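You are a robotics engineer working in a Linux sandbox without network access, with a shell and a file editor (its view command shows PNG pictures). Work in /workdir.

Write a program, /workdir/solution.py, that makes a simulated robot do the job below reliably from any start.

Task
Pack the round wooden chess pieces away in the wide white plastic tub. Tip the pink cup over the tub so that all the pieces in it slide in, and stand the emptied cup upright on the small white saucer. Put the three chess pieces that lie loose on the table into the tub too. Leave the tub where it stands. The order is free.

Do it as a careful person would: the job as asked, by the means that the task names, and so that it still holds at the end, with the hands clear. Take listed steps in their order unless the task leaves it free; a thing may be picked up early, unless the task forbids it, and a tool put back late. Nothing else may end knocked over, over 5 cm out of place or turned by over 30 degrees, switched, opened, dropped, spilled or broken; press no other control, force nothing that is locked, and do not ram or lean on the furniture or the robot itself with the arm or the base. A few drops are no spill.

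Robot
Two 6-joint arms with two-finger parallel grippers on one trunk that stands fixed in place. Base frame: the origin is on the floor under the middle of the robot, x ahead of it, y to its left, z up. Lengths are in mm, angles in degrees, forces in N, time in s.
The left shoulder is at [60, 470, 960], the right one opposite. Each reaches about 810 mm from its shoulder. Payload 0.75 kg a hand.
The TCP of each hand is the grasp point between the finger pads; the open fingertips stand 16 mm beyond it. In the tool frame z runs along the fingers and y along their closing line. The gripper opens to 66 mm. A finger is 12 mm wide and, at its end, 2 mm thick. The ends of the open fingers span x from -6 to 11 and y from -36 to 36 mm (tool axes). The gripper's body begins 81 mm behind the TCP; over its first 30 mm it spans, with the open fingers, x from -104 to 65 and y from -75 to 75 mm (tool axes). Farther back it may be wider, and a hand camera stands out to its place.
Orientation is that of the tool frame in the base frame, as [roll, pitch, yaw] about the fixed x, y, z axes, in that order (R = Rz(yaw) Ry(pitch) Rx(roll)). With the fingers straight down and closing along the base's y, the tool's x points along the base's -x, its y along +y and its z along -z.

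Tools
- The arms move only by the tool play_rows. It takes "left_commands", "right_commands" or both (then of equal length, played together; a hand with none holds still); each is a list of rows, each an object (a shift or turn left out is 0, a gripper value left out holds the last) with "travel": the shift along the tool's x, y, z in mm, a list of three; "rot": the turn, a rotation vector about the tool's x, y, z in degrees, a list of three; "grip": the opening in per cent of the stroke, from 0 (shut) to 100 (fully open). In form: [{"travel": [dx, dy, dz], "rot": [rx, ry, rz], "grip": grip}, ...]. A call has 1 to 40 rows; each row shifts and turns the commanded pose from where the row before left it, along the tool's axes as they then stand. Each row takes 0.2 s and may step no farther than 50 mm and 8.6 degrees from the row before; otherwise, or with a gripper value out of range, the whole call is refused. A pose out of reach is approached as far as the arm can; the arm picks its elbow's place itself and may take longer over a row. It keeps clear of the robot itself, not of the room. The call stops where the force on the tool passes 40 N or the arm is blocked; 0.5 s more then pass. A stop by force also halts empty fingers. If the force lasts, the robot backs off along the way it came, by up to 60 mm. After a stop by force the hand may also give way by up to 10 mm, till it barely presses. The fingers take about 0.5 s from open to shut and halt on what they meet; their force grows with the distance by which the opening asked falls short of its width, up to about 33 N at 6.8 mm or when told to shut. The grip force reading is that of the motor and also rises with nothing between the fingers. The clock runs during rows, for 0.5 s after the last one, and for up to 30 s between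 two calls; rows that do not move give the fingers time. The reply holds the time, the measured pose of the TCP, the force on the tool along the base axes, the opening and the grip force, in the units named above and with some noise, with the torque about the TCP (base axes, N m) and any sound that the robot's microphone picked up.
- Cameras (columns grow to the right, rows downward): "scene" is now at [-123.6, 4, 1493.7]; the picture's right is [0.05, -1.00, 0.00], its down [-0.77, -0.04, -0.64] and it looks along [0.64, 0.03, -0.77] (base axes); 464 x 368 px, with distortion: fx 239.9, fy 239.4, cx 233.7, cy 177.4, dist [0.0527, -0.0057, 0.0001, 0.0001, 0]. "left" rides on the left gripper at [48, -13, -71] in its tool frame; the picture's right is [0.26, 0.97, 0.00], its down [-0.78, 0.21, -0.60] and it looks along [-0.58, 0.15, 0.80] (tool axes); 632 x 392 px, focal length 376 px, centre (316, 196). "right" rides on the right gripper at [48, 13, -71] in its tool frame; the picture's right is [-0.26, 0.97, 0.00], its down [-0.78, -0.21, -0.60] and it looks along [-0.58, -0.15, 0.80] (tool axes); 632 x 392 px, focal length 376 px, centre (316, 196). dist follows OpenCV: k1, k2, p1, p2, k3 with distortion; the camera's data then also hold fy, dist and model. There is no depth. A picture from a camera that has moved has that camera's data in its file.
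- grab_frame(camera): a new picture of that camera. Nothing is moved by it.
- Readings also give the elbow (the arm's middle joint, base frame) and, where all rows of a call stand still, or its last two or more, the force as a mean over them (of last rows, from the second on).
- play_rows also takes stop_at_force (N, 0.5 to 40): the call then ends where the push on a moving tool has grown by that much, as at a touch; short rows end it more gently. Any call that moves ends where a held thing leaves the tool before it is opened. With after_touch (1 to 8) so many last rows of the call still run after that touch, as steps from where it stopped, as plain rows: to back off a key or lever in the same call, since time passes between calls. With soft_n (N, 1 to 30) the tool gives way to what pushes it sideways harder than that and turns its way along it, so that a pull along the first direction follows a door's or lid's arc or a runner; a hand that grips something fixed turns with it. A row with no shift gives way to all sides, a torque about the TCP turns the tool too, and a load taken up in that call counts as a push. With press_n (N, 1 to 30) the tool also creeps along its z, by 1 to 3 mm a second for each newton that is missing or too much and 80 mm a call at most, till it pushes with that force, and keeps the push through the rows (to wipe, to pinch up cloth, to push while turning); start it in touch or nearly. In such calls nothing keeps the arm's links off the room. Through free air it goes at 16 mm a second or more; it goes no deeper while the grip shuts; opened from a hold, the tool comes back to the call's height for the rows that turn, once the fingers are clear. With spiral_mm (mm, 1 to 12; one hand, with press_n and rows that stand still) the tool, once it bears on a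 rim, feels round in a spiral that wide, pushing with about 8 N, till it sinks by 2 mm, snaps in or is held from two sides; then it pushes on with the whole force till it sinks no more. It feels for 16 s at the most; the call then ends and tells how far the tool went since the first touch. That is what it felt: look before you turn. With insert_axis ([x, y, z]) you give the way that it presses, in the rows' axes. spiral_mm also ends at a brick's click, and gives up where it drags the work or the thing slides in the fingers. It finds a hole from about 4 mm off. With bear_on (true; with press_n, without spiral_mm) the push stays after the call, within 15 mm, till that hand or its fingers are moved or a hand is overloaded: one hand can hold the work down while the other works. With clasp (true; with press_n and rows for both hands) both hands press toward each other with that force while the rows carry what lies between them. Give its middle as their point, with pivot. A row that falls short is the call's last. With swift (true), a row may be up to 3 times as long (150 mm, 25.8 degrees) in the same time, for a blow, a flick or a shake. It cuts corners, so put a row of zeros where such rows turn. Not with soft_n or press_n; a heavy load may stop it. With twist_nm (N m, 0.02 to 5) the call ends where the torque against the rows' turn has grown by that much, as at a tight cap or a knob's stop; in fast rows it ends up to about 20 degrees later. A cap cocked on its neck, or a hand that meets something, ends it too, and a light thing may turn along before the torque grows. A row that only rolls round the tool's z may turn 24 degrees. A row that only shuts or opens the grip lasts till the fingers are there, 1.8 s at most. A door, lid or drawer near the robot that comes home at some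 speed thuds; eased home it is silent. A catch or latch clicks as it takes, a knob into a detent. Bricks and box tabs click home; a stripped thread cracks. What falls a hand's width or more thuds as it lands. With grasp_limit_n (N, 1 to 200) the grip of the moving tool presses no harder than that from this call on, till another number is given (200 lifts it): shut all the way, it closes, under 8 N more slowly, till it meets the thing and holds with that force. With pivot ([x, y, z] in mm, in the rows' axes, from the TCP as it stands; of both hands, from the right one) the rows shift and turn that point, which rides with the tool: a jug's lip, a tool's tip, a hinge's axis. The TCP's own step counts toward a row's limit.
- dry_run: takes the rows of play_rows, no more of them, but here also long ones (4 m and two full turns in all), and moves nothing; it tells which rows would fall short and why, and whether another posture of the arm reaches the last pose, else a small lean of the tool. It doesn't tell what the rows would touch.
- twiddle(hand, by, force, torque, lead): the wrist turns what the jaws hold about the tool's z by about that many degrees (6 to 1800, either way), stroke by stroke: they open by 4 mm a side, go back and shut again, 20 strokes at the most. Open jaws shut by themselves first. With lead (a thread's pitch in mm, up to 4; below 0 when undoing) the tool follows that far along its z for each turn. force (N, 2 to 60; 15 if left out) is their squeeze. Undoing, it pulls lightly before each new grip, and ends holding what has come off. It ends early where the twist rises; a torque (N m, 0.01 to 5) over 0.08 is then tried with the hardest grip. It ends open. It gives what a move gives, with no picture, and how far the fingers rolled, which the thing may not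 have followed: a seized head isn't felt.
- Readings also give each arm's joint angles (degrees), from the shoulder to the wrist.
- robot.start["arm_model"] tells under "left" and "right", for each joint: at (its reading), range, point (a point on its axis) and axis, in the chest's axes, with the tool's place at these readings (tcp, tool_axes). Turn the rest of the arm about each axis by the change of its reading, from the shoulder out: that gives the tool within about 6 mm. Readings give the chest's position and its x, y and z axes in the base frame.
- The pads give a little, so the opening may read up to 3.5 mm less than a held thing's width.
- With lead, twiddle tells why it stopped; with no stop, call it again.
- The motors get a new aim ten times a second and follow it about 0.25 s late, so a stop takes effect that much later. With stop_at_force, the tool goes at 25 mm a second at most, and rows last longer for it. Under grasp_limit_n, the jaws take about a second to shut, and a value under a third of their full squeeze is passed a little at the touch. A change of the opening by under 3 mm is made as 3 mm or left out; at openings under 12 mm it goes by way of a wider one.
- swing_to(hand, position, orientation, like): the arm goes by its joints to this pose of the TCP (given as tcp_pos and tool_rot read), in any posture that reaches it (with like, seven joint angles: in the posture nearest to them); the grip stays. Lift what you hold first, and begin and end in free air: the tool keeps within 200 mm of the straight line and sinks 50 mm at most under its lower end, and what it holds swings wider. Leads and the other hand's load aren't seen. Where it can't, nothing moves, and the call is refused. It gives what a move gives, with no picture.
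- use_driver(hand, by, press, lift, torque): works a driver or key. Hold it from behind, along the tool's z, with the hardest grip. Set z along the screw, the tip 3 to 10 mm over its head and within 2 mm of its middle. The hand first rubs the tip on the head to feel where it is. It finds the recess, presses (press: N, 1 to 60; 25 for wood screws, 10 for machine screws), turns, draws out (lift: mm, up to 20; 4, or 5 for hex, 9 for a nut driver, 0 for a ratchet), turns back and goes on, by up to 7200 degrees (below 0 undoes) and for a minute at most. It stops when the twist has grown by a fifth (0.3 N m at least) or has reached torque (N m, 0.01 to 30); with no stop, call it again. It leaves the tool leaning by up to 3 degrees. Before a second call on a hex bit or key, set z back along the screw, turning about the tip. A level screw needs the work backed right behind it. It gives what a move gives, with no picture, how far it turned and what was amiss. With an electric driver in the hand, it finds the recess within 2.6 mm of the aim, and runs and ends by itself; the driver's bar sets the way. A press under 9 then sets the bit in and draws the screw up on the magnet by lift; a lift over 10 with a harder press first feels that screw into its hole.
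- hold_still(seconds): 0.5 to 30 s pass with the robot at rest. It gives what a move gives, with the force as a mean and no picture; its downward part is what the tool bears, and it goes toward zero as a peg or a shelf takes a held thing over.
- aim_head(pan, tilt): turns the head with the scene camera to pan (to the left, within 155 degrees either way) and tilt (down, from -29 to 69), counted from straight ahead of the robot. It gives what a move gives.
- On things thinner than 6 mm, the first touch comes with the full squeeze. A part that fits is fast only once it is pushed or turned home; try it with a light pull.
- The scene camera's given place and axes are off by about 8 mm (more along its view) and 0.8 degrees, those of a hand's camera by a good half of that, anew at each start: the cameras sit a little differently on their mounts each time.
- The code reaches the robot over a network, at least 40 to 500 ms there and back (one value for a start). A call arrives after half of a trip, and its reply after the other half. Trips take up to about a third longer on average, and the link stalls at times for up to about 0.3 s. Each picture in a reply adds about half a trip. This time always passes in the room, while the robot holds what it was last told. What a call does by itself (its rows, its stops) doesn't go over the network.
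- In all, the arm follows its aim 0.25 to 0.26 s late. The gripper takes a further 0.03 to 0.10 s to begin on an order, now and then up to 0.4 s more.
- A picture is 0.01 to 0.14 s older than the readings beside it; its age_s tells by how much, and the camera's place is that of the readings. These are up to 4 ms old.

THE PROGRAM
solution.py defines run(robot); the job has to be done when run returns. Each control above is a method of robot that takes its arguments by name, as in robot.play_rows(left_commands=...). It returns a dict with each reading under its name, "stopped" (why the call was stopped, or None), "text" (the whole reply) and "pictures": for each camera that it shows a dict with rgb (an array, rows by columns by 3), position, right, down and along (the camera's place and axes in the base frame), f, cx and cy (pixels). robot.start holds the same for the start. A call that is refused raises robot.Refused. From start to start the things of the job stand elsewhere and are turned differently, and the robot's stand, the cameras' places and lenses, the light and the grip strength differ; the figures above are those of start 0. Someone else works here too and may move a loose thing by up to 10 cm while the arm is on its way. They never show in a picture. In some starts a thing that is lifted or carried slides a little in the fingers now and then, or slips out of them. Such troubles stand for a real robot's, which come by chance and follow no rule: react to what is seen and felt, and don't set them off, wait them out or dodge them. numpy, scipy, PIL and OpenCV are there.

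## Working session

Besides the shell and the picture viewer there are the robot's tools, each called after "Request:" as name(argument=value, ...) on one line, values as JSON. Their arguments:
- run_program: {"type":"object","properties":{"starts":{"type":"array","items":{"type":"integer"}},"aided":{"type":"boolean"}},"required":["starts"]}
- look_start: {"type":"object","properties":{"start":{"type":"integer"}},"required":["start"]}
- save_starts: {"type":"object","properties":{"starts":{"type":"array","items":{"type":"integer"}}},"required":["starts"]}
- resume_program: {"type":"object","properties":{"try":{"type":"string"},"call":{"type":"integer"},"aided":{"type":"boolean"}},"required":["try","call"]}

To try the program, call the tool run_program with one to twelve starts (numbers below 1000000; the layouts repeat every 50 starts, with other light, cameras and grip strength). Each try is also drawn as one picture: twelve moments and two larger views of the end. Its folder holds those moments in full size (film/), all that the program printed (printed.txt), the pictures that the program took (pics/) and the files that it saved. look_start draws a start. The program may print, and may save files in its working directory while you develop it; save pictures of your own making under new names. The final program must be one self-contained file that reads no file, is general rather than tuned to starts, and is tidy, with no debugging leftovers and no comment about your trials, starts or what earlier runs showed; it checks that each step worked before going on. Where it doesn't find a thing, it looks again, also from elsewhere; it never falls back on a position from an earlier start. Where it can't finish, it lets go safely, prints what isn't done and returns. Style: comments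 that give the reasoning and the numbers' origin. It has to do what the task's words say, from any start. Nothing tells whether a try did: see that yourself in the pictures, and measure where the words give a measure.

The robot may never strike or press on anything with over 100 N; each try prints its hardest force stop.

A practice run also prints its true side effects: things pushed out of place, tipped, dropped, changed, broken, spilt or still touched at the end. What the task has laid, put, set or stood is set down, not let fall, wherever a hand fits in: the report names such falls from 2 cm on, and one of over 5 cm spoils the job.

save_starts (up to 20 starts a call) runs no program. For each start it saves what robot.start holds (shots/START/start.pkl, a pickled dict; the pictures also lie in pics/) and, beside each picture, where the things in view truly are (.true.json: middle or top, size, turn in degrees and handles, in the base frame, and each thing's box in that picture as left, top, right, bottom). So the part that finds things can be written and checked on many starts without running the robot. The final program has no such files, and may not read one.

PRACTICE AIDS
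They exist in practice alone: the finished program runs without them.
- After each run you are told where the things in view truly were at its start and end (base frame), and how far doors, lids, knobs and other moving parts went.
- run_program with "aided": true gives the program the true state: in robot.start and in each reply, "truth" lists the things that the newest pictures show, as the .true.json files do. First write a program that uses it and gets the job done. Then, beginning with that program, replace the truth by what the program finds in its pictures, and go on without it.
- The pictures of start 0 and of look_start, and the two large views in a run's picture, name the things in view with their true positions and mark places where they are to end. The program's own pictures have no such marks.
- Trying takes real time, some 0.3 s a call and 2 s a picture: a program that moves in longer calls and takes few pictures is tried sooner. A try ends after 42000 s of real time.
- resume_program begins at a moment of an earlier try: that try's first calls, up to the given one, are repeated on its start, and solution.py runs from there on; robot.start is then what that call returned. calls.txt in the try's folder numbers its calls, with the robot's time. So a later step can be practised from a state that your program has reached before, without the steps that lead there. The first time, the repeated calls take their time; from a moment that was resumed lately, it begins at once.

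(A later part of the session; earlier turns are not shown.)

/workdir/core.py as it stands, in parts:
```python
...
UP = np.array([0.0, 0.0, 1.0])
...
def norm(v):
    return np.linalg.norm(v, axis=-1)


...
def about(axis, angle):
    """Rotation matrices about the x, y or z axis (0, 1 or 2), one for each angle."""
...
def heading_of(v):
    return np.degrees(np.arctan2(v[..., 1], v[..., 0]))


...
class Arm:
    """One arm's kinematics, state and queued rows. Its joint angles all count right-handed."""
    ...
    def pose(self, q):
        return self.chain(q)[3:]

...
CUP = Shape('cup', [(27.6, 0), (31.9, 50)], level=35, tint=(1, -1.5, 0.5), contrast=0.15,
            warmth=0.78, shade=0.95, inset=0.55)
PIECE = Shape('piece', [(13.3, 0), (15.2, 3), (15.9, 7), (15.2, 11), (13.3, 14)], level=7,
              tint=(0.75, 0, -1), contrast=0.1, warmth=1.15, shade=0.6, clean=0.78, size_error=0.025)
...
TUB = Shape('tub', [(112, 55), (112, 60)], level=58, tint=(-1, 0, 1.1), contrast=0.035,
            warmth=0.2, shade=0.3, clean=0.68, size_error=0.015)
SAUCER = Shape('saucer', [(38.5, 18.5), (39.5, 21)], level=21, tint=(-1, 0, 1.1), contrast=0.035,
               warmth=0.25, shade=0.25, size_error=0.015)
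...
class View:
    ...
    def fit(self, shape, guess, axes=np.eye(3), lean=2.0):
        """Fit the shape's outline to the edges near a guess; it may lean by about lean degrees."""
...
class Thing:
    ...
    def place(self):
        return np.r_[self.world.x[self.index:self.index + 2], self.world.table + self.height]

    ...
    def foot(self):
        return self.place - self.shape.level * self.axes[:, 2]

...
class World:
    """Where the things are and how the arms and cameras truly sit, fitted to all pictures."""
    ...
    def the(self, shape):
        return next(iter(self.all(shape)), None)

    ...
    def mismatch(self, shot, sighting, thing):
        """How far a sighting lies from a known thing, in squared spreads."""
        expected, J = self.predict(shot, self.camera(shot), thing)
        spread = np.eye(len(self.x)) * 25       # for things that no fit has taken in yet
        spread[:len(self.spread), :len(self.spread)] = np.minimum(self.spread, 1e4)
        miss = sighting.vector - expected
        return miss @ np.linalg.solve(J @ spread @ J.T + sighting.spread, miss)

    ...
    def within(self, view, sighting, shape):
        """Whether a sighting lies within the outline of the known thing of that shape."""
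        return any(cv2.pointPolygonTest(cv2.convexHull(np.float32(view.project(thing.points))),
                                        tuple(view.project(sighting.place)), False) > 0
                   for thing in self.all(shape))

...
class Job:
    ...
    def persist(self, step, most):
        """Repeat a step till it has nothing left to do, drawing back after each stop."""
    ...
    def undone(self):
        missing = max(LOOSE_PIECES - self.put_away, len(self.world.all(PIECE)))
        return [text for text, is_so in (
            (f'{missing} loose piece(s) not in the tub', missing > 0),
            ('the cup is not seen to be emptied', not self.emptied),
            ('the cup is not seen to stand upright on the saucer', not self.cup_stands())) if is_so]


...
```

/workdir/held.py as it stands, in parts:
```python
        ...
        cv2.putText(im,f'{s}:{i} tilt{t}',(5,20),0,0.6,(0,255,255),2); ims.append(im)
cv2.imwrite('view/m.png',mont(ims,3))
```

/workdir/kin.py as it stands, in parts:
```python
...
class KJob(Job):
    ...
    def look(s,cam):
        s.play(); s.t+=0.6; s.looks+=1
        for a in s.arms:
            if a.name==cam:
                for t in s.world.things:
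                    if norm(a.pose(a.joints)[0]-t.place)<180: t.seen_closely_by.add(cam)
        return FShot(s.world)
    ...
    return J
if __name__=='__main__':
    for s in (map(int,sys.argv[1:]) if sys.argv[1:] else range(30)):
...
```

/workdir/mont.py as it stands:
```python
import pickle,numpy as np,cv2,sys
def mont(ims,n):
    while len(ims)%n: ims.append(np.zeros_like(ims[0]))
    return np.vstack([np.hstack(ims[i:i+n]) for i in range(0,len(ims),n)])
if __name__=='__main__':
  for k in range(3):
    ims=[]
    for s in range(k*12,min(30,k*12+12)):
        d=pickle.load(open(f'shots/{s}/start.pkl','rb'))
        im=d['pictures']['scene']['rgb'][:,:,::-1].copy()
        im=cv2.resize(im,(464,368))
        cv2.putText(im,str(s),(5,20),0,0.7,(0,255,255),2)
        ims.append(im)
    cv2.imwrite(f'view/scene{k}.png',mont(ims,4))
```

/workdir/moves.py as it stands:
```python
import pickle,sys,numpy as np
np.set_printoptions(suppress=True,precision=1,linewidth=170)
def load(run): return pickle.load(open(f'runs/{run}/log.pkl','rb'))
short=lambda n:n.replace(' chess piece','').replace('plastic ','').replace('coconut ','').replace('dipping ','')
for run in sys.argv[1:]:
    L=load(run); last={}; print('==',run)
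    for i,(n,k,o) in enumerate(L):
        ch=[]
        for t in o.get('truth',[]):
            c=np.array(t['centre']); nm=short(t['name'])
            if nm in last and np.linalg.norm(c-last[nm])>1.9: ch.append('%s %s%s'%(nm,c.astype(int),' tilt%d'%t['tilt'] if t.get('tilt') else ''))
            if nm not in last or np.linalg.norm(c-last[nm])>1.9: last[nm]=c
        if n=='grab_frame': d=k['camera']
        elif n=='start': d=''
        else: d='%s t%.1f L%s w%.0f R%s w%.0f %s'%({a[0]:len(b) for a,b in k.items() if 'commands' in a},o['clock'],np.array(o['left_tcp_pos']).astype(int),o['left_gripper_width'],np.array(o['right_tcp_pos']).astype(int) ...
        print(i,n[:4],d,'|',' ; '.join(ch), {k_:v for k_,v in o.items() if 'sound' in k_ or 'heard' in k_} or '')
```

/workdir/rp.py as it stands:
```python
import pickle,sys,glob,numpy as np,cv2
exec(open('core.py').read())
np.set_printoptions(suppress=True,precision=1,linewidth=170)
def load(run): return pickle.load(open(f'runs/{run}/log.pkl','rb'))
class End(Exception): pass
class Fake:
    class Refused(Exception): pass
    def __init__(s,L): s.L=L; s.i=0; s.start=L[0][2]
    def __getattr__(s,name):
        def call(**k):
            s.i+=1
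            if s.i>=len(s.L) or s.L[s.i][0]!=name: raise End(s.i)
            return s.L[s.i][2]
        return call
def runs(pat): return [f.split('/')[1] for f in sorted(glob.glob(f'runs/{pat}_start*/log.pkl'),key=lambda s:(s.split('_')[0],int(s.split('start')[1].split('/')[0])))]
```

Request:
run_program(starts=[0,1,5,6,12,13,25,26], aided=true)

```text
start 0: the program ran to its end; ended at 52 s after 43 calls; force stops 0; side effects: none; picture: runs/012_start0/film.png
truly, at the start (base frame, mm): plastic cup middle [400.0, 200.0, 755.0], turned 90.0 degrees; coconut basin middle [498.0, -2.0, 760.0], turned -107.0 degrees; red adviser chess piece middle [400.0, 200.0, 755.0], turned 90.0 degrees; red elephant chess piece middle [400.0, 200.0, 741.0], turned 90.0 degrees; dipping dish middle [243.0, 213.0, 741.0], turned 34.0 degrees; black general chess piece middle [573.0, -273.0, 737.0], turned 49.0 degrees; black elephant chess piece middle [364.0, -176.0, 737.0], turned -63.0 degrees; red horse chess piece middle [330.0, -42.0, 737.0], turned -158.0 degrees; folding table middle [450.0, 0.0, 365.0], turned 90.0 degrees
truly, at the end (base frame, mm): plastic cup middle [243.0, 213.0, 767.0], turned 44.0 degrees; coconut basin middle [498.0, -2.0, 760.0], turned -107.0 degrees; red adviser chess piece middle [463.0, 37.0, 741.0], turned 12.0 degrees; red elephant chess piece middle [443.0, 11.0, 741.0], turned 136.0 degrees; dipping dish middle [243.0, 213.0, 741.0], turned 34.0 degrees; black general chess piece middle [505.0, 37.0, 741.0], turned 11.0 degrees; black elephant chess piece middle [528.0, -3.0, 741.0], turned -77.0 degrees; red horse chess piece middle [483.0, -35.0, 741.0], turned 114.0 degrees
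Done.

start 1: the program ran to its end; ended at 59 s after 42 calls; force stops 0; side effects: none; picture: runs/012_start1/film.png
truly, at the start (base frame, mm): plastic cup middle [450.0, 150.0, 755.0], turned 90.0 degrees; coconut basin middle [562.0, -16.0, 760.0], turned -85.0 degrees; red adviser chess piece middle [450.0, 150.0, 755.0], turned 90.0 degrees; red elephant chess piece middle [450.0, 150.0, 741.0], turned 90.0 degrees; dipping dish middle [233.0, 33.0, 741.0], turned 175.0 degrees; black general chess piece middle [567.0, -307.0, 737.0], turned 139.0 degrees; black elephant chess piece middle [272.0, -107.0, 737.0], turned 24.0 degrees; red horse chess piece middle [340.0, 25.0, 737.0], turned -136.0 degrees
truly, at the end (base frame, mm): plastic cup middle [234.0, 34.0, 768.0], turned 60.0 degrees; coconut basin middle [562.0, -16.0, 760.0], turned -85.0 degrees; red adviser chess piece middle [530.0, 33.0, 741.0], turned -65.0 degrees; red elephant chess piece middle [517.0, -24.0, 749.0], turned 2.0 degrees; dipping dish middle [234.0, 34.0, 741.0], turned 176.0 degrees; black general chess piece middle [535.0, -1.0, 741.0], turned 112.0 degrees; black elephant chess piece middle [547.0, -47.0, 741.0], turned -48.0 degrees; red horse chess piece middle [547.0, -49.0, 755.0], turned -151.0 degrees
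Done.

start 5: the program ran to its end; ended at 53 s after 36 calls; force stops 0; side effects: none; picture: runs/012_start5/film.png
truly, at the start (base frame, mm): plastic cup middle [450.0, 150.0, 755.0], turned 90.0 degrees; coconut basin middle [580.0, -50.0, 760.0], turned 90.0 degrees; red adviser chess piece middle [450.0, 150.0, 755.0], turned 90.0 degrees; dipping dish middle [303.0, 117.0, 741.0], turned -175.0 degrees; black general chess piece middle [585.0, -215.0, 737.0], turned -5.0 degrees; black elephant chess piece middle [421.0, -260.0, 737.0], turned 127.0 degrees; red horse chess piece middle [293.0, -29.0, 737.0], turned 132.0 degrees
truly, at the end (base frame, mm): plastic cup middle [303.0, 117.0, 768.0], turned 48.0 degrees; coconut basin middle [580.0, -50.0, 760.0], turned 90.0 degrees; red adviser chess piece middle [532.0, -18.0, 741.0], turned 83.0 degrees; red elephant chess piece middle [522.0, -17.0, 755.0], turned 83.0 degrees; dipping dish middle [303.0, 117.0, 741.0], turned -175.0 degrees; black general chess piece middle [615.0, -50.0, 741.0], turned 129.0 degrees; black elephant chess piece middle [567.0, -76.0, 741.0], turned 62.0 degrees; red horse chess piece middle [555.0, -39.0, 741.0], turned 99.0 degrees
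Done.

start 6: the program ran to its end; ended at 65 s after 47 calls; force stops 0; side effects: none; picture: runs/012_start6/film.png
truly, at the start (base frame, mm): plastic cup middle [500.0, 300.0, 755.0], turned 90.0 degrees; coconut basin middle [597.0, 99.0, 760.0], turned -97.0 degrees; red adviser chess piece middle [500.0, 300.0, 755.0], turned 90.0 degrees; dipping dish middle [305.0, 181.0, 741.0], turned 76.0 degrees; black general chess piece middle [418.0, -151.0, 737.0], turned 129.0 degrees; black elephant chess piece middle [433.0, -82.0, 737.0], turned -101.0 degrees; red horse chess piece middle [354.0, 4.0, 737.0], turned 113.0 degrees
truly, at the end (base frame, mm): plastic cup middle [305.0, 181.0, 767.0], turned 44.0 degrees; coconut basin middle [592.0, 97.0, 760.0], turned -96.0 degrees; red adviser chess piece middle [558.0, 150.0, 748.0], turned 123.0 degrees; red elephant chess piece middle [543.0, 103.0, 741.0], turned -38.0 degrees; dipping dish middle [305.0, 181.0, 741.0], turned 76.0 degrees; black general chess piece middle [629.0, 114.0, 741.0], turned 159.0 degrees; black elephant chess piece middle [585.0, 76.0, 741.0], turned -93.0 degrees; red horse chess piece middle [579.0, 125.0, 741.0], turned 131.0 degrees
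Done.

start 12: the program ran to its end; ended at 65 s after 53 calls; force stops 0; side effects: none; picture: runs/012_start12/film.png
truly, at the start (base frame, mm): plastic cup middle [500.0, -300.0, 755.0], turned -90.0 degrees; coconut basin middle [370.0, -100.0, 760.0], turned -90.0 degrees; red adviser chess piece middle [500.0, -300.0, 755.0], turned -90.0 degrees; dipping dish middle [703.0, -293.0, 741.0], turned -126.0 degrees; black general chess piece middle [416.0, 106.0, 737.0], turned 142.0 degrees; black elephant chess piece middle [502.0, 78.0, 737.0], turned -75.0 degrees; red horse chess piece middle [569.0, 27.0, 737.0], turned 163.0 degrees; detergent tablet middle [230.0, -140.0, 743.0], turned -90.0 degrees; detergent tablet middle [230.0, -100.0, 743.0], turned -90.0 degrees; detergent tablet tray middle [230.0, -100.0, 737.0], turned -90.0 degrees; detergent tablet middle [230.0, -60.0, 743.0], turned -90.0 degrees
truly, at the end (base frame, mm): plastic cup middle [703.0, -290.0, 767.0], turned -148.0 degrees; coconut basin middle [370.0, -100.0, 760.0], turned -90.0 degrees; red adviser chess piece middle [366.0, -174.0, 751.0], turned 80.0 degrees; red elephant chess piece middle [373.0, -144.0, 749.0], turned 175.0 degrees; dipping dish middle [703.0, -291.0, 741.0], turned -119.0 degrees; black general chess piece middle [356.0, -74.0, 741.0], turned -180.0 degrees; black elephant chess piece middle [344.0, -110.0, 741.0], turned -94.0 degrees; red horse chess piece middle [401.0, -103.0, 741.0], turned 137.0 degrees; detergent tablet middle [230.0, -140.0, 743.0], turned -90.0 degrees; detergent tablet middle [230.0, -100.0, 743.0], turned -90.0 degrees; detergent tablet tray middle [230.0, -100.0, 737.0], turned -90.0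 degrees; detergent tablet middle [230.0, -60.0, 743.0], turned -90.0 degrees
Done.

start 13: the program ran to its end; ended at 51 s after 36 calls; force stops 0; side effects: none; picture: runs/012_start13/film.png
truly, at the start (base frame, mm): plastic cup middle [450.0, 150.0, 755.0], turned 90.0 degrees; coconut basin middle [547.0, -37.0, 760.0], turned -168.0 degrees; red adviser chess piece middle [450.0, 150.0, 755.0], turned 90.0 degrees; dipping dish middle [343.0, 152.0, 741.0], turned 166.0 degrees; black general chess piece middle [414.0, -234.0, 737.0], turned 151.0 degrees; black elephant chess piece middle [346.0, -190.0, 737.0], turned -80.0 degrees; red horse chess piece middle [246.0, -3.0, 737.0], turned -28.0 degrees
truly, at the end (base frame, mm): plastic cup middle [343.0, 152.0, 767.0], turned 106.0 degrees; coconut basin middle [547.0, -37.0, 760.0], turned -168.0 degrees; red adviser chess piece middle [581.0, 13.0, 749.0], turned -94.0 degrees; red elephant chess piece middle [554.0, 26.0, 750.0], turned 90.0 degrees; dipping dish middle [343.0, 152.0, 741.0], turned 166.0 degrees; black general chess piece middle [531.0, -50.0, 741.0], turned 92.0 degrees; black elephant chess piece middle [587.0, -37.0, 741.0], turned 47.0 degrees; red horse chess piece middle [526.0, -13.0, 741.0], turned -150.0 degrees
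Done.

start 25: the program ran to its end; ended at 51 s after 36 calls; force stops 0; side effects: none; picture: runs/012_start25/film.png
truly, at the start (base frame, mm): plastic cup middle [500.0, 200.0, 755.0], turned 90.0 degrees; coconut basin middle [593.0, -12.0, 760.0], turned 165.0 degrees; red adviser chess piece middle [500.0, 200.0, 755.0], turned 90.0 degrees; dipping dish middle [321.0, 50.0, 741.0], turned -54.0 degrees; black general chess piece middle [582.0, -202.0, 737.0], turned 65.0 degrees; black elephant chess piece middle [345.0, -173.0, 737.0], turned -72.0 degrees; red horse chess piece middle [369.0, -76.0, 737.0], turned 150.0 degrees
truly, at the end (base frame, mm): plastic cup middle [319.0, 50.0, 767.0], turned 71.0 degrees; coconut basin middle [593.0, -12.0, 760.0], turned 165.0 degrees; red adviser chess piece middle [525.0, 15.0, 750.0], turned 60.0 degrees; red elephant chess piece middle [544.0, -7.0, 749.0], turned 49.0 degrees; dipping dish middle [319.0, 50.0, 741.0], turned -53.0 degrees; black general chess piece middle [543.0, -40.0, 749.0], turned 116.0 degrees; black elephant chess piece middle [573.0, -31.0, 741.0], turned 11.0 degrees; red horse chess piece middle [581.0, -28.0, 755.0], turned 83.0 degrees
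Done.

start 26: the program ran to its end; ended at 81 s after 57 calls; force stops 0; side effects: none; picture: runs/012_start26/film.png
truly, at the start (base frame, mm): plastic cup middle [500.0, 100.0, 755.0], turned 90.0 degrees; coconut basin middle [630.0, -100.0, 760.0], turned 90.0 degrees; red adviser chess piece middle [500.0, 100.0, 755.0], turned 90.0 degrees; dipping dish middle [313.0, 21.0, 741.0], turned 119.0 degrees; black general chess piece middle [485.0, -279.0, 737.0], turned -18.0 degrees; black elephant chess piece middle [356.0, -117.0, 737.0], turned 131.0 degrees; red horse chess piece middle [486.0, 15.0, 737.0], turned 49.0 degrees
truly, at the end (base frame, mm): plastic cup middle [311.0, 17.0, 767.0], turned 86.0 degrees; coconut basin middle [631.0, -101.0, 760.0], turned 90.0 degrees; red adviser chess piece middle [608.0, -82.0, 741.0], turned 95.0 degrees; red elephant chess piece middle [566.0, -105.0, 749.0], turned 127.0 degrees; dipping dish middle [311.0, 17.0, 741.0], turned 119.0 degrees; black general chess piece middle [665.0, -94.0, 741.0], turned 127.0 degrees; black elephant chess piece middle [604.0, -118.0, 741.0], turned -71.0 degrees; red horse chess piece middle [598.0, -149.0, 741.0], turned 116.0 degrees
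Done.
```

```bash
cd /workdir && cat > summ.py <<'E'
import pickle,sys,glob,numpy as np
def runs(pat): return [f.split('/')[1] for f in sorted(glob.glob(f'runs/{pat}_start*/log.pkl'),key=lambda s:(s.split('_')[0],int(s.split('start')[1].split('/')[0])))]
for pat in sys.argv[1:]:
  for run in runs(pat):
    L=pickle.load(open(f'runs/{run}/log.pkl','rb')); s=''; last={}; fmax=0; t=0; snd=[]
    for i,(n,k,o) in enumerate(L):
        for x in o.get('truth',[]): last[x['name']]=x
        if n=='grab_frame': s+=k['camera'][0]
        elif n!='start':
            t=o['clock']; g=[r.get('grip') for a,b in k.items() if 'commands' in a for r in b]
            s+='!' if o['stopped'] else 'G' if 0 in g else '.'
            if any('out of reach' in a for a in o): s+='#'
            fmax=max(fmax,*[np.linalg.norm(o[h+'_wrist_force']) for h in ('left','right')])
            snd+=[(i,str(v)[:30]) for a,v in o.items() if 'sound' in a or 'heard' in a]
    cup=last.get('plastic cup',{})
    print(run[4:],'t%.0f f%.0f tilt%s'%(t,fmax,cup.get('tilt')),s,snd or '',open(f'runs/{run}/printed.txt').read().replace('\n',' | ').replace('Done. | ','')[:200])
E
python3 summ.py 012; python3 moves.py 012_start12 | grep -v "^[0-9]* grab [a-z]* |  $" | sed 's/detergent[^;]*;\?//g' | cut -c1-170
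```

```text
start0 t52 f27 tilt1 .r.rG.r..rrG.r..rs.r.rG.r..l.lG.l.rsl..l.sl  
start1 t58 f30 tilt2 .rrG.r..rG.r..rs.r.rG.r..l.llG.l.rsl..l.sl  
start5 t52 f28 tilt3 .rrG.r..rG.r..rG.r..ll.lG.l.rl..l.sl  
start6 t65 f26 tilt3 .l.l.lG.l..l.lG.l..rG.r..lG.l..l.lG.l.rsl..l.sl  
start12 t65 f32 tilt6 .llG.l..l.lG.l..lG.l..r.rG.r.lsr..r.rG.lsr..r.sr.r.sr  
start13 t50 f28 tilt3 .rG.r..rG.r..s.rG.r..l.lG.l.rl..l.sl [(28, 'thud, thud')] 
start25 t51 f31 tilt0 .rG.r..rG.r..rG.r..l.llG.l.rsl..l.sl  
start26 t81 f32 tilt0 .rG.r..rG.r..rG.r..lG.l..l.r.rG.r.lr..rr.r.r.rG.lsr..r.sr  
== 012_start12
0 star  |  
1 play {'l': 5, 'r': 5} t1.9 L[428  94 791] w66 R[ 331 -401 1011] w66  |  
2 grab left |   
3 grab left |   
4 play {'l': 4} t4.8 L[421 101 746] w30 R[ 330 -404 1010] w66  | black general [419 104 737] ;   
5 play {'l': 6} t6.6 L[352 -72 834] w30 R[ 330 -404 1010] w66  | black general [358 -72 828] tilt17 ;   
6 grab left |   
7 play {'l': 4} t8.4 L[351 -74 754] w44 R[ 330 -404 1010] w66  | black general [356 -74 741] ;   
8 play {'l': 8} t10.6 L[501  68 792] w66 R[ 330 -404 1010] w66  |   
9 grab left |   
10 play {'l': 2} t11.7 L[506  68 790] w66 R[ 330 -404 1010] w66  |   
11 grab left |   
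12 play {'l': 5} t14.1 L[502  76 744] w30 R[ 330 -404 1010] w66  | black elephant [504  79 737] ;   
13 play {'l': 8} t16.3 L[ 339 -116  832] w30 R[ 330 -404 1010] w66  | black elephant [ 346 -116  829] tilt24 ;   
14 grab left |   
15 play {'l': 4} t18.0 L[ 337 -114  748] w44 R[ 330 -404 1010] w66  | black elephant [ 344 -115  741] ;   
16 play {'l': 8} t20.2 L[548  45 785] w66 R[ 330 -404 1010] w66  |  
17 grab left |   
18 play {'l': 4} t22.6 L[556  27 742] w29 R[ 330 -405 1010] w66  | red horse [569  24 737] ;   
19 play {'l': 6} t24.4 L[395 -99 830] w29 R[ 330 -405 1010] w66  | red horse [ 402 -102  823] tilt12 ;   
20 grab left |   
21 play {'l': 5} t26.3 L[ 394 -100  753] w44 R[ 330 -405 1010] w66  | red horse [ 401 -103  741] ;   
22 play {'l': 12, 'r': 12} t29.3 L[ 334  399 1008] w66 R[ 649 -322  853] w66  |  
24 play {'r': 5} t31.0 L[ 331  401 1007] w66 R[ 502 -360  785] w66  |  
25 grab right |   
26 play {'r': 5} t33.6 L[ 331  401 1007] w66 R[ 488 -297  754] w57  | cup [ 497 -299  755] ; red adviser [ 498 -299  755] ; red elephant [ 498 -299  741] ;   
27 play {'r': 11} t36.4 L[ 331  402 1007] w66 R[ 364 -104  833] w57  | cup [ 371 -103  835] ; red adviser [ 372 -102  835] ; red elephant [ 372 -102  821] ;   
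28 grab right |   
29 play {'r': 36} t44.4 L[ 330  402 1008] w66 R[ 693 -286  802] w57  | cup [ 700 -297  803] ; red adviser [ 366 -174  751] tilt54 ; red elephant [ 373 -144  749] tilt90 ;
33 play {'r': 2} t45.8 L[ 330  402 1008] w66 R[ 695 -286  775] w57  | cup [ 702 -297  775] 
34 play {'r': 9} t48.4 L[ 330  402 1008] w66 R[ 648 -327  842] w66  | cup [ 703 -293  767] tilt8 
36 play {'r': 2} t49.5 L[ 330  402 1008] w66 R[ 649 -317  799] w66  |  
38 play {'r': 7} t52.4 L[ 330  402 1008] w66 R[ 697 -282  765] w55  | cup [ 702 -291  768] tilt10 
39 play {'r': 6} t54.1 L[ 330  402 1008] w66 R[ 696 -284  803] w55  | cup [ 701 -295  807] tilt3 
43 play {'r': 3} t55.7 L[ 329  402 1008] w66 R[ 694 -284  770] w55  | cup [ 700 -294  774] 
44 play {'r': 9} t58.1 L[ 329  403 1008] w66 R[ 653 -328  844] w66  | cup [ 703 -290  767] tilt5 ; dish [ 703 -291  741] 
46 play {'r': 11} t61.0 L[ 329  403 1008] w66 R[ 333 -405 1008] w66  |   
47 grab scene |   
48 grab right |   
49 play {'r': 5} t63.0 L[ 329  403 1009] w66 R[ 622 -289  783] w66  |  
50 grab right |  
51 play {'r': 5} t64.8 L[ 329  403 1009] w66 R[ 330 -403 1008] w66  |   
52 grab scene |   
53 grab right |   
```

View /workdir/runs/012_start25/film.png

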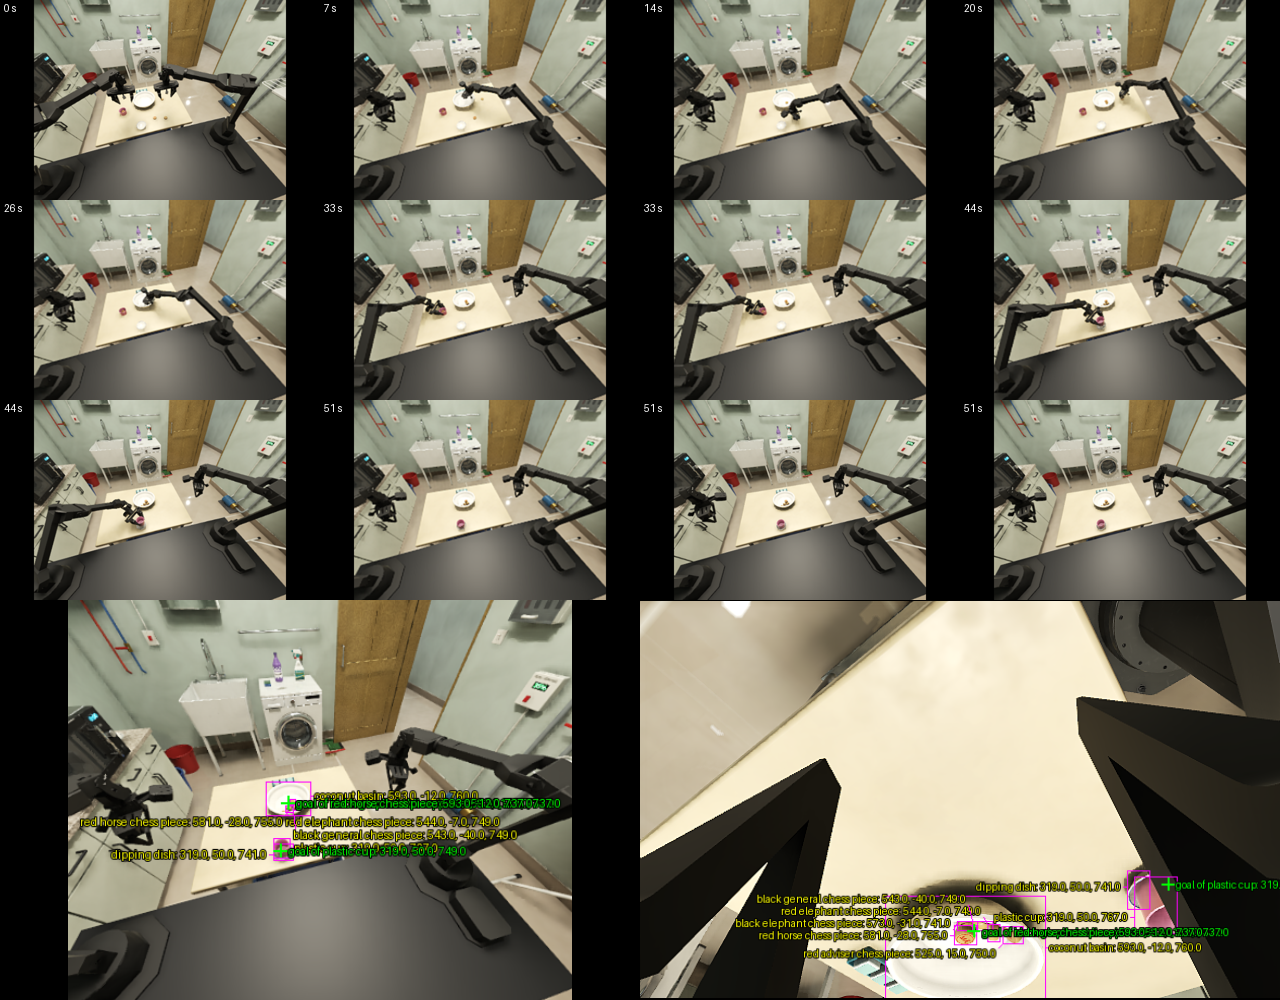

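```bash
cd /workdir && cat > st1.py <<'E'
exec(open('rp.py').read())
import io,contextlib
for run_ in runs(sys.argv[1]):
    L=load(run_); F=Fake(L); J=Job(F); mv=Arm.move; out=[]
    def last_truth(i):
        T={}
        for n,k,o in L[:i+1]:
            for t in o.get('truth',[]): T[t['name']]=t
        return T
    def move(s,q,pace,grip=None,creep=False):
        if creep:
            W=J.world; p,R=s.pose(s.joints); ax=R@s.load.axes[:,2]; foot=p+R@s.load.place-CUP.level*ax; T=last_truth(F.i); T2=last_truth(F.i+2)
            H=about(2,heading_of(R[:,2])); c,d=T['plastic cup'],T['dipping dish']
            est=(foot+25*ax-W.the(SAUCER).foot)@H; true=(np.array(c['centre'])-d['centre']+11*UP)@H
            fin=(np.array(T2['plastic cup']['centre'])-T2['dipping dish']['centre'])@H
            print(run_[4:],'est',est,'true',true,'err',est-true,'tilt est %.1f true %s'%(np.degrees(np.arccos(ax[2])),c['tilt']),'-> final',fin[:2],T2['plastic cup']['tilt'],'saucer moved',((np.array(T2['dipping dish']['centre'])-d['centre'])@H)[:2],'dq',q-s.joints)
        mv(s,q,pace,grip,creep)
    Arm.move=move
    try:
        for _ in range(3):
            for step,most in ((J.pieces_step,20),(J.let_go,3),(J.cup_step,14),(J.let_go,3),(J.look_over,3)): J.persist(step,most)
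            if not J.undone(): break
    except End as e: print('end',e)
    Arm.move=mv
E
python3 st1.py 012
```

```text
start0 est [ 1.  -0.  51.4] true [ 0.  0. 50.] err [ 1.  -0.   1.4] tilt est 0.1 true 1 -> final [0. 0.] 4 saucer moved [0. 0.] dq [ 0.   1.9 -0.6  0.  -1.   0.8]
start1 est [-0.4  0.2 50.4] true [-1.7  1.  47. ] err [ 1.3 -0.8  3.4] tilt est 0.4 true 2 -> final [0. 0.] 2 saucer moved [-1.4 -0.4] dq [-0.   1.5 -0.4 -0.4 -0.5  0.5]
start5 est [ 0.6  1.1 50.6] true [ 2.2  0.1 49. ] err [-1.6  1.   1.6] tilt est 0.2 true 0 -> final [0. 0.] 3 saucer moved [0. 0.] dq [ 0.   1.3 -0.2  0.1 -0.8  0.8]
start6 est [ 1.9  1.4 48.7] true [ 0.8  1.8 48. ] err [ 1.1 -0.4  0.7] tilt est 0.4 true 1 -> final [0. 0.] 3 saucer moved [0. 0.] dq [ 0.3  0.9  0.2 -0.  -1.2  0.7]
start12 est [-1.8 -1.3 46.2] true [-3.4 -2.3 45. ] err [1.6 1.  1.2] tilt est 0.3 true 0 -> final [0.7 0.7] 8 saucer moved [-0.7 -0.7] dq [ 0.2  0.9 -0.3  1.5 -0.6 -1.5]
start12 est [-2.   2.4 45.6] true [-2.8 -0.1 44. ] err [0.9 2.5 1.6] tilt est 0.4 true 0 -> final [0.7 0.7] 5 saucer moved [1.4 0.1] dq [-0.1  1.2 -1.1  0.5 -0.3 -0.8]
start13 est [-1.5 -0.2 51.2] true [-1.9  1.2 51. ] err [ 0.4 -1.5  0.2] tilt est 0.2 true 1 -> final [0. 0.] 3 saucer moved [0. 0.] dq [ 0.1  1.4 -0.1  0.2 -0.9 -0.7]
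start25 est [ 2.  -1.3 50.8] true [ 2.8 -0.1 47. ] err [-0.9 -1.2  3.8] tilt est 0.2 true 0 -> final [0. 0.] 0 saucer moved [ 1.3 -1.5] dq [ 0.2  1.5 -0.4 -0.4 -0.7  0.6]
start26 est [137.4 -24.4  35.1] true [137.  -25.2  36. ] err [ 0.3  0.8 -0.9] tilt est 0.2 true 0 -> final [134.5 -23.4] 0 saucer moved [0. 0.] dq [ 0.   1.  -0.4  0.8 -0.7 -0.9]
start26 est [-1.8  0.9 48.1] true [-2.2  0.6 50. ] err [ 0.4  0.3 -1.9] tilt est 0.5 true 3 -> final [0. 0.] 5 saucer moved [0. 0.] dq [ 0.1  1.3 -0.6  0.8 -0.3 -0.8]
start26 est [-1.4  1.4 47.9] true [-1.6 -2.7 48. ] err [ 0.2  4.1 -0.1] tilt est 0.4 true 0 -> final [0. 0.] 0 saucer moved [-0.7  0.7] dq [ 0.   1.2 -0.5  0.7 -0.6 -0.6]
```

```bash
cd /workdir && cat > rep.py <<'E'
exec(open('rp.py').read())
def replay(run_,lo=0,hi=999,shapes=(TUB,CUP,SAUCER,PIECE)):
    L=load(run_); F=Fake(L); J=Job(F); look=J.look
    def mylook(cam):
        sh=look(cam)
        if lo<=F.i<=hi:
            T=[t for t in L[F.i][2].get('truth',[])]
            s=''
            for t,v,_ in sh.sightings:
                if t.shape in shapes:
                    e=min((t.foot[:2]-np.array(x['centre'][:2]) for x in T),key=norm,default=np.zeros(2))
                    s+=' %s#%d(%d,%d) e%.0f,%.0f d%d%s'%(t.shape.name[0],(t.index-31)//2,*t.foot[:2],*e,norm(v),' tilt%.0f h%.0f'%(np.degrees(np.arccos(min(1,t.axes[2,2]))),t.height) if t.height>40 and t.shape is CUP else '')
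            print(F.i,cam,s,'packed',sh.packed)
        return sh
    J.look=mylook
    try:
        for _ in range(3):
            for step,most in ((J.pieces_step,20),(J.let_go,3),(J.cup_step,14),(J.let_go,3),(J.look_over,3)): J.persist(step,most)
            if not J.undone(): break
    except End as e: print('end',e)
    return J
if __name__=='__main__': replay(sys.argv[1],*map(int,sys.argv[2:4]))
E
python3 rep.py 012_start26 20; python3 rep.py 012_start12 30;  python3 rep.py 012_start0
```

```text
20 left  c#2(500,101) e0,1 d139 packed 0
23 left  packed 0
26 left  c#6(409,-75) e1,2 d184 s#1(314,21) e1,0 d200 packed 0
28 right  c#6(410,-76) e2,1 d185 s#1(314,21) e2,0 d210 packed 0
30 right  c#6(410,-76) e2,1 d135 packed 0
33 right  packed 0
35 left  t#0(631,-96) e0,5 d692 s#1(315,21) e2,1 d529 packed 0
36 right  packed 0
39 right  c#7(317,21) e4,0 d178 tilt8 h47 s#1(315,21) e2,0 d208 packed 0
40 right  c#7(316,21) e3,1 d178 tilt6 h47 s#1(315,21) e2,1 d210 packed 0
42 right  c#7(321,21) e8,0 d135 tilt16 h47 s#1(314,21) e2,1 d157 packed 0
44 right  c#7(316,21) e3,1 d131 tilt6 h47 s#1(315,21) e2,0 d161 packed 0
46 right  c#7(318,21) e6,1 d137 tilt11 h47 s#1(315,21) e2,0 d163 packed 0
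49 left  t#0(631,-96) e0,5 d694 packed 0
50 scene  t#0(631,-96) e0,5 d1028 s#1(315,21) e1,1 d867 packed 0
51 right  packed 0
54 right  c#8(312,18) e2,2 d171 tilt1 h47 s#1(315,21) e4,4 d204 packed 0
56 scene  t#0(631,-96) e1,5 d1035 c#8(312,18) e2,2 d847 tilt1 h47 packed 0
57 right  t#0(631,-97) e1,4 d551 c#8(311,18) e1,1 d553 tilt0 h47 packed 0
30 left  t#0(370,-99) e1,0 d621 packed 0
31 scene  t#0(370,-99) e0,0 d859 p#6(656,-295) e-43,1 d1144 packed 0
32 right  packed 0
35 right  c#7(704,-294) e2,-0 d187 tilt9 h47 s#2(703,-291) e0,1 d215 packed 0
37 right  c#7(704,-296) e2,-3 d144 tilt13 h47 s#2(704,-291) e1,1 d170 packed 0
40 left  t#0(370,-99) e1,1 d620 packed 0
41 scene  t#0(370,-99) e1,1 d860 p#6(655,-292) e-47,-1 d1115 packed 0
42 right  packed 0
45 right  c#8(705,-290) e3,-0 d186 tilt6 h47 s#2(703,-291) e1,-0 d217 packed 0
47 scene  t#0(370,-99) e1,0 d860 c#8(705,-289) e3,0 d1110 tilt6 h47 packed 0
48 right  t#0(370,-99) e0,1 d467 packed 1
50 right  packed 0
52 scene  t#0(370,-99) e0,1 d860 c#8(705,-289) e3,1 d1112 tilt6 h47 packed 0
53 right  t#0(370,-98) e0,1 d465 packed 0
2 right  packed 0
4 right  p#3(331,-44) e2,-2 d143 p#6(383,-124) e1,-0 d194 packed 0
7 right  packed 0
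10 right  p#5(572,-273) e-0,-1 d142 packed 0
11 right  p#5(572,-274) e-1,-1 d139 packed 0
14 right  packed 0
17 right  packed 0
18 scene  t#0(499,-3) e2,-2 d858 c#1(399,197) e-0,-2 d927 s#2(242,209) e-1,-4 d845 packed 0
20 right  p#7(383,-124) e1,-1 d329 packed 0
22 right  p#7(382,-126) e0,-2 d143 packed 0
25 right  packed 1
28 left  s#2(241,211) e-1,-2 d219 packed 0
30 left  c#1(397,200) e-2,0 d135 packed 0
33 left  packed 0
35 right  t#0(497,-2) e-1,-0 d562 packed 0
36 scene  t#0(497,-2) e-1,-0 d926 packed 0
37 left  packed 0
40 left  c#8(239,214) e-4,1 d176 tilt4 h47 s#2(241,212) e-2,-0 d207 packed 0
42 scene  t#0(497,-1) e-1,0 d926 c#8(239,214) e-4,1 d838 tilt4 h47 packed 0
43 left  t#0(495,0) e-2,1 d559 packed 0
```

```bash
cd /workdir && cat > shw.py <<'E'
# shw.py RUN:i RUN:i ... -> view/m.png with masks tinted
exec(open('rep.py').read().split("if __name__")[0])
import io,contextlib
from mont import mont
ims=[]; cache={}
for a in sys.argv[2:]:
    run_,i=a.split(':'); i=int(i)
    if run_ not in cache:
        with contextlib.redirect_stdout(io.StringIO()): cache[run_]=replay(run_)
    L=load(run_); k=sum(n=='grab_frame' for n,_,_ in L[:i+1]); shots=cache[run_].world.shots
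    if 2+k<len(shots):
        v=shots[2+k].view; im=v.rgb[:,:,::-1].copy()
        cs,_=cv2.findContours(v.hidden,cv2.RETR_LIST,cv2.CHAIN_APPROX_NONE); cv2.drawContours(im,cs,-1,(255,128,0),1)
    else: im=list(L[i][2]['pictures'].values())[0]['rgb'][:,:,::-1].copy()
    if im.shape[1]<600: im=im[90:286,76:392]
    im=cv2.resize(im,(632,392)); cv2.putText(im,a[4:],(5,20),0,0.6,(0,255,255),2); ims.append(im)
cv2.imwrite('view/m.png',mont(ims,int(sys.argv[1])))
E
python3 shw.py 2 012_start0:14 012_start0:25 012_start12:31 012_start26:39 012_start26:42 012_start26:33
```

```text
(no output)
```

View /workdir/view/m.png

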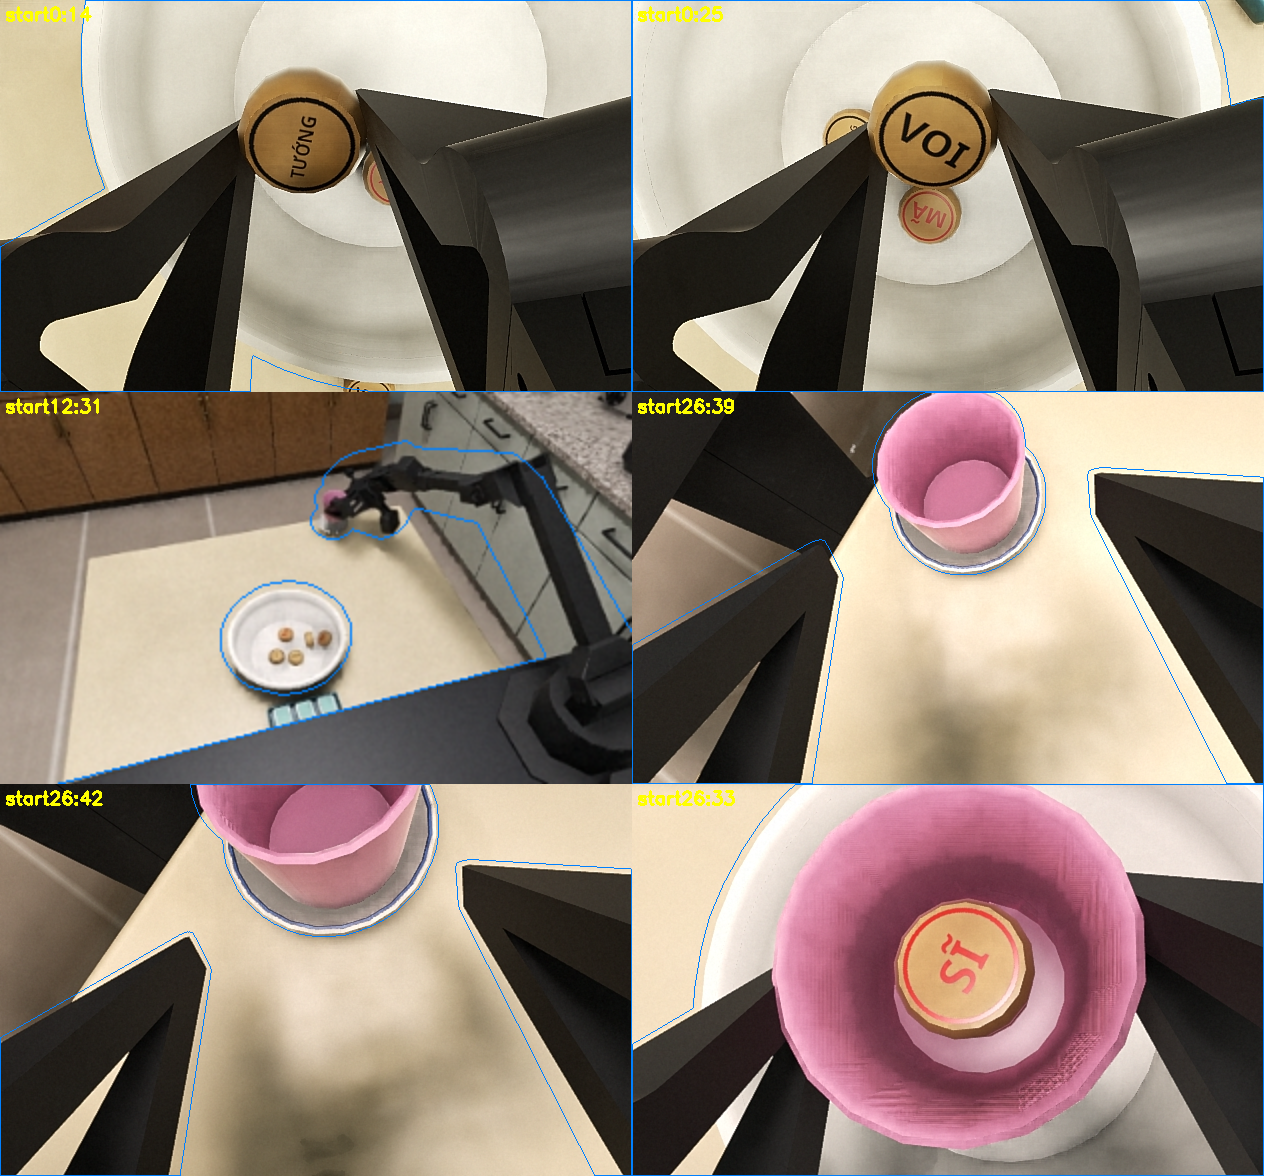

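```bash
cd /workdir && cat > t1.py <<'E'
exec(open('rep.py').read().split("if __name__")[0])
import io,contextlib
sight=World.sight; out=[]
def mysight(W,shot,shape):
    r=sight(W,shot,shape)
    if shape is TUB and shot.arm and shot.arm.load and W.the(TUB):
        t=W.the(TUB); n=shot.view.fit(TUB,t.place)
        tr=TT['coconut basin']
        out.append('%s tub '%shot.arm.load.shape.name+(n and 'seen%.2f good%.2f d%s prior_err %s mis %.1f'%(n.seen,n.good,n.place-t.place,t.place[:2]-tr[:2],W.mismatch(shot,n,t)) or 'none'))
    if shape is PIECE:
        for n in r:
            if not W.within(shot.view,n,TUB) and not W.within(shot.view,n,CUP) and n.size<10 and min(norm(n.settled[:2]-c[:2]) for c in PP)>30: out.append('FALSE? %s %s seen%.2f good%.2f size%.1f'%(shot.camera,n.settled,n.seen,n.good,n.size))
    return r
World.sight=mysight
for run_ in runs('012'):
    L=load(run_); TT={}; PP=[]
    for n,k,o in L:
        for t in o.get('truth',[]):
            TT.setdefault(t['name'],np.array(t['centre']))
            if 'chess' in t['name']: PP.append(np.array(t['centre']))
    out.clear()
    with contextlib.redirect_stdout(io.StringIO()): replay(run_)
    print(run_); print('\n'.join('   '+o for o in out))
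E
python3 t1.py
```

```text
012_start0
   piece tub seen0.11 good1.00 d[ 1.6  0.4 -0.7] prior_err [ 1.9 -2.5] mis 0.2
   piece tub seen0.16 good1.00 d[-1.1  2.4 -2.1] prior_err [ 0.3 -1.9] mis 0.6
   piece tub none
   cup tub seen0.16 good0.86 d[-1.6 -1.7  2.5] prior_err [-0.6 -0.3] mis 0.7
   cup tub none
012_start1
   piece tub none
   piece tub seen0.10 good1.00 d[-2.8 -0.9 -0.2] prior_err [ 1.6 -2.3] mis 0.2
   piece tub seen0.14 good1.00 d[-1.9 -0.2 -1.3] prior_err [ 0.8 -4.5] mis 0.3
   cup tub seen0.12 good0.91 d[ -3.7 -10.1   9.9] prior_err [ 0.  -1.9] mis 10.3
   cup tub none
012_start5
   piece tub seen0.14 good1.00 d[ 1.2 -0.1 -4.1] prior_err [ 2.4 -5.3] mis 1.2
   piece tub seen0.10 good1.00 d[ 0.3  0.5 -1.6] prior_err [ 3.4 -4.6] mis 0.2
   piece tub none
   cup tub seen0.14 good0.92 d[ 1.5 -2.3  3.6] prior_err [-3.4  0.4] mis 1.0
   cup tub none
012_start6
   piece tub seen0.11 good1.00 d[-0.1 -3.6 -0.7] prior_err [2.6 5.8] mis 0.3
   piece tub seen0.12 good1.00 d[-8.1 -3.5 -0.1] prior_err [8.1 2.1] mis 2.8
   piece tub none
   piece tub none
   cup tub seen0.19 good1.00 d[-5.5  5.   7.8] prior_err [10.  -0.6] mis 9.0
   cup tub none
012_start12
   piece tub none
   piece tub seen0.32 good0.45 d[-47.8   4.5 -40. ] prior_err [ 1.1 -1.5] mis 280.3
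   piece tub none
   cup tub seen0.17 good0.80 d[-1.  -1.6  6.5] prior_err [ 1.  -0.6] mis 4.7
   FALSE? scene [ 656.2 -295.6  736.5] seen0.75 good0.83 size3.1
   cup tub none
   FALSE? scene [ 654.1 -290.7  736.5] seen0.83 good0.80 size3.2
   cup tub none
012_start13
   piece tub seen0.12 good1.00 d[-6.2  2.3  2. ] prior_err [ 6.1 -0.8] mis 1.1
   piece tub none
   piece tub seen0.10 good1.00 d[-5.3  0.5  2. ] prior_err [ 3.8 -0.5] mis 1.4
   cup tub seen0.19 good1.00 d[-5.1 -0.3  1. ] prior_err [ 4.6 -1.3] mis 1.2
   cup tub none
012_start25
   piece tub seen0.12 good1.00 d[-0.5  2.5 -1.1] prior_err [ 2.7 -2.4] mis 0.3
   piece tub seen0.16 good0.93 d[-0.7  0.9  1. ] prior_err [ 4.3 -0. ] mis 0.2
   piece tub seen0.17 good1.00 d[-1.2 -1.1  0.9] prior_err [4.1 0.7] mis 0.2
   cup tub seen0.14 good1.00 d[-3.8  9.7  8.8] prior_err [ 6.2 -0.5] mis 9.3
   cup tub none
012_start26
   piece tub seen0.10 good1.00 d[-0.1 -1.2 -1.1] prior_err [2.6 4. ] mis 0.1
   piece tub none
   piece tub seen0.11 good1.00 d[ 3.5 -1.9  0.6] prior_err [2.1 3.4] mis 0.8
   cup tub none
   cup tub seen0.11 good1.00 d[ 1.5 -0.3 -0.8] prior_err [1.3 3.4] mis 0.2
   cup tub none
   cup tub none
```

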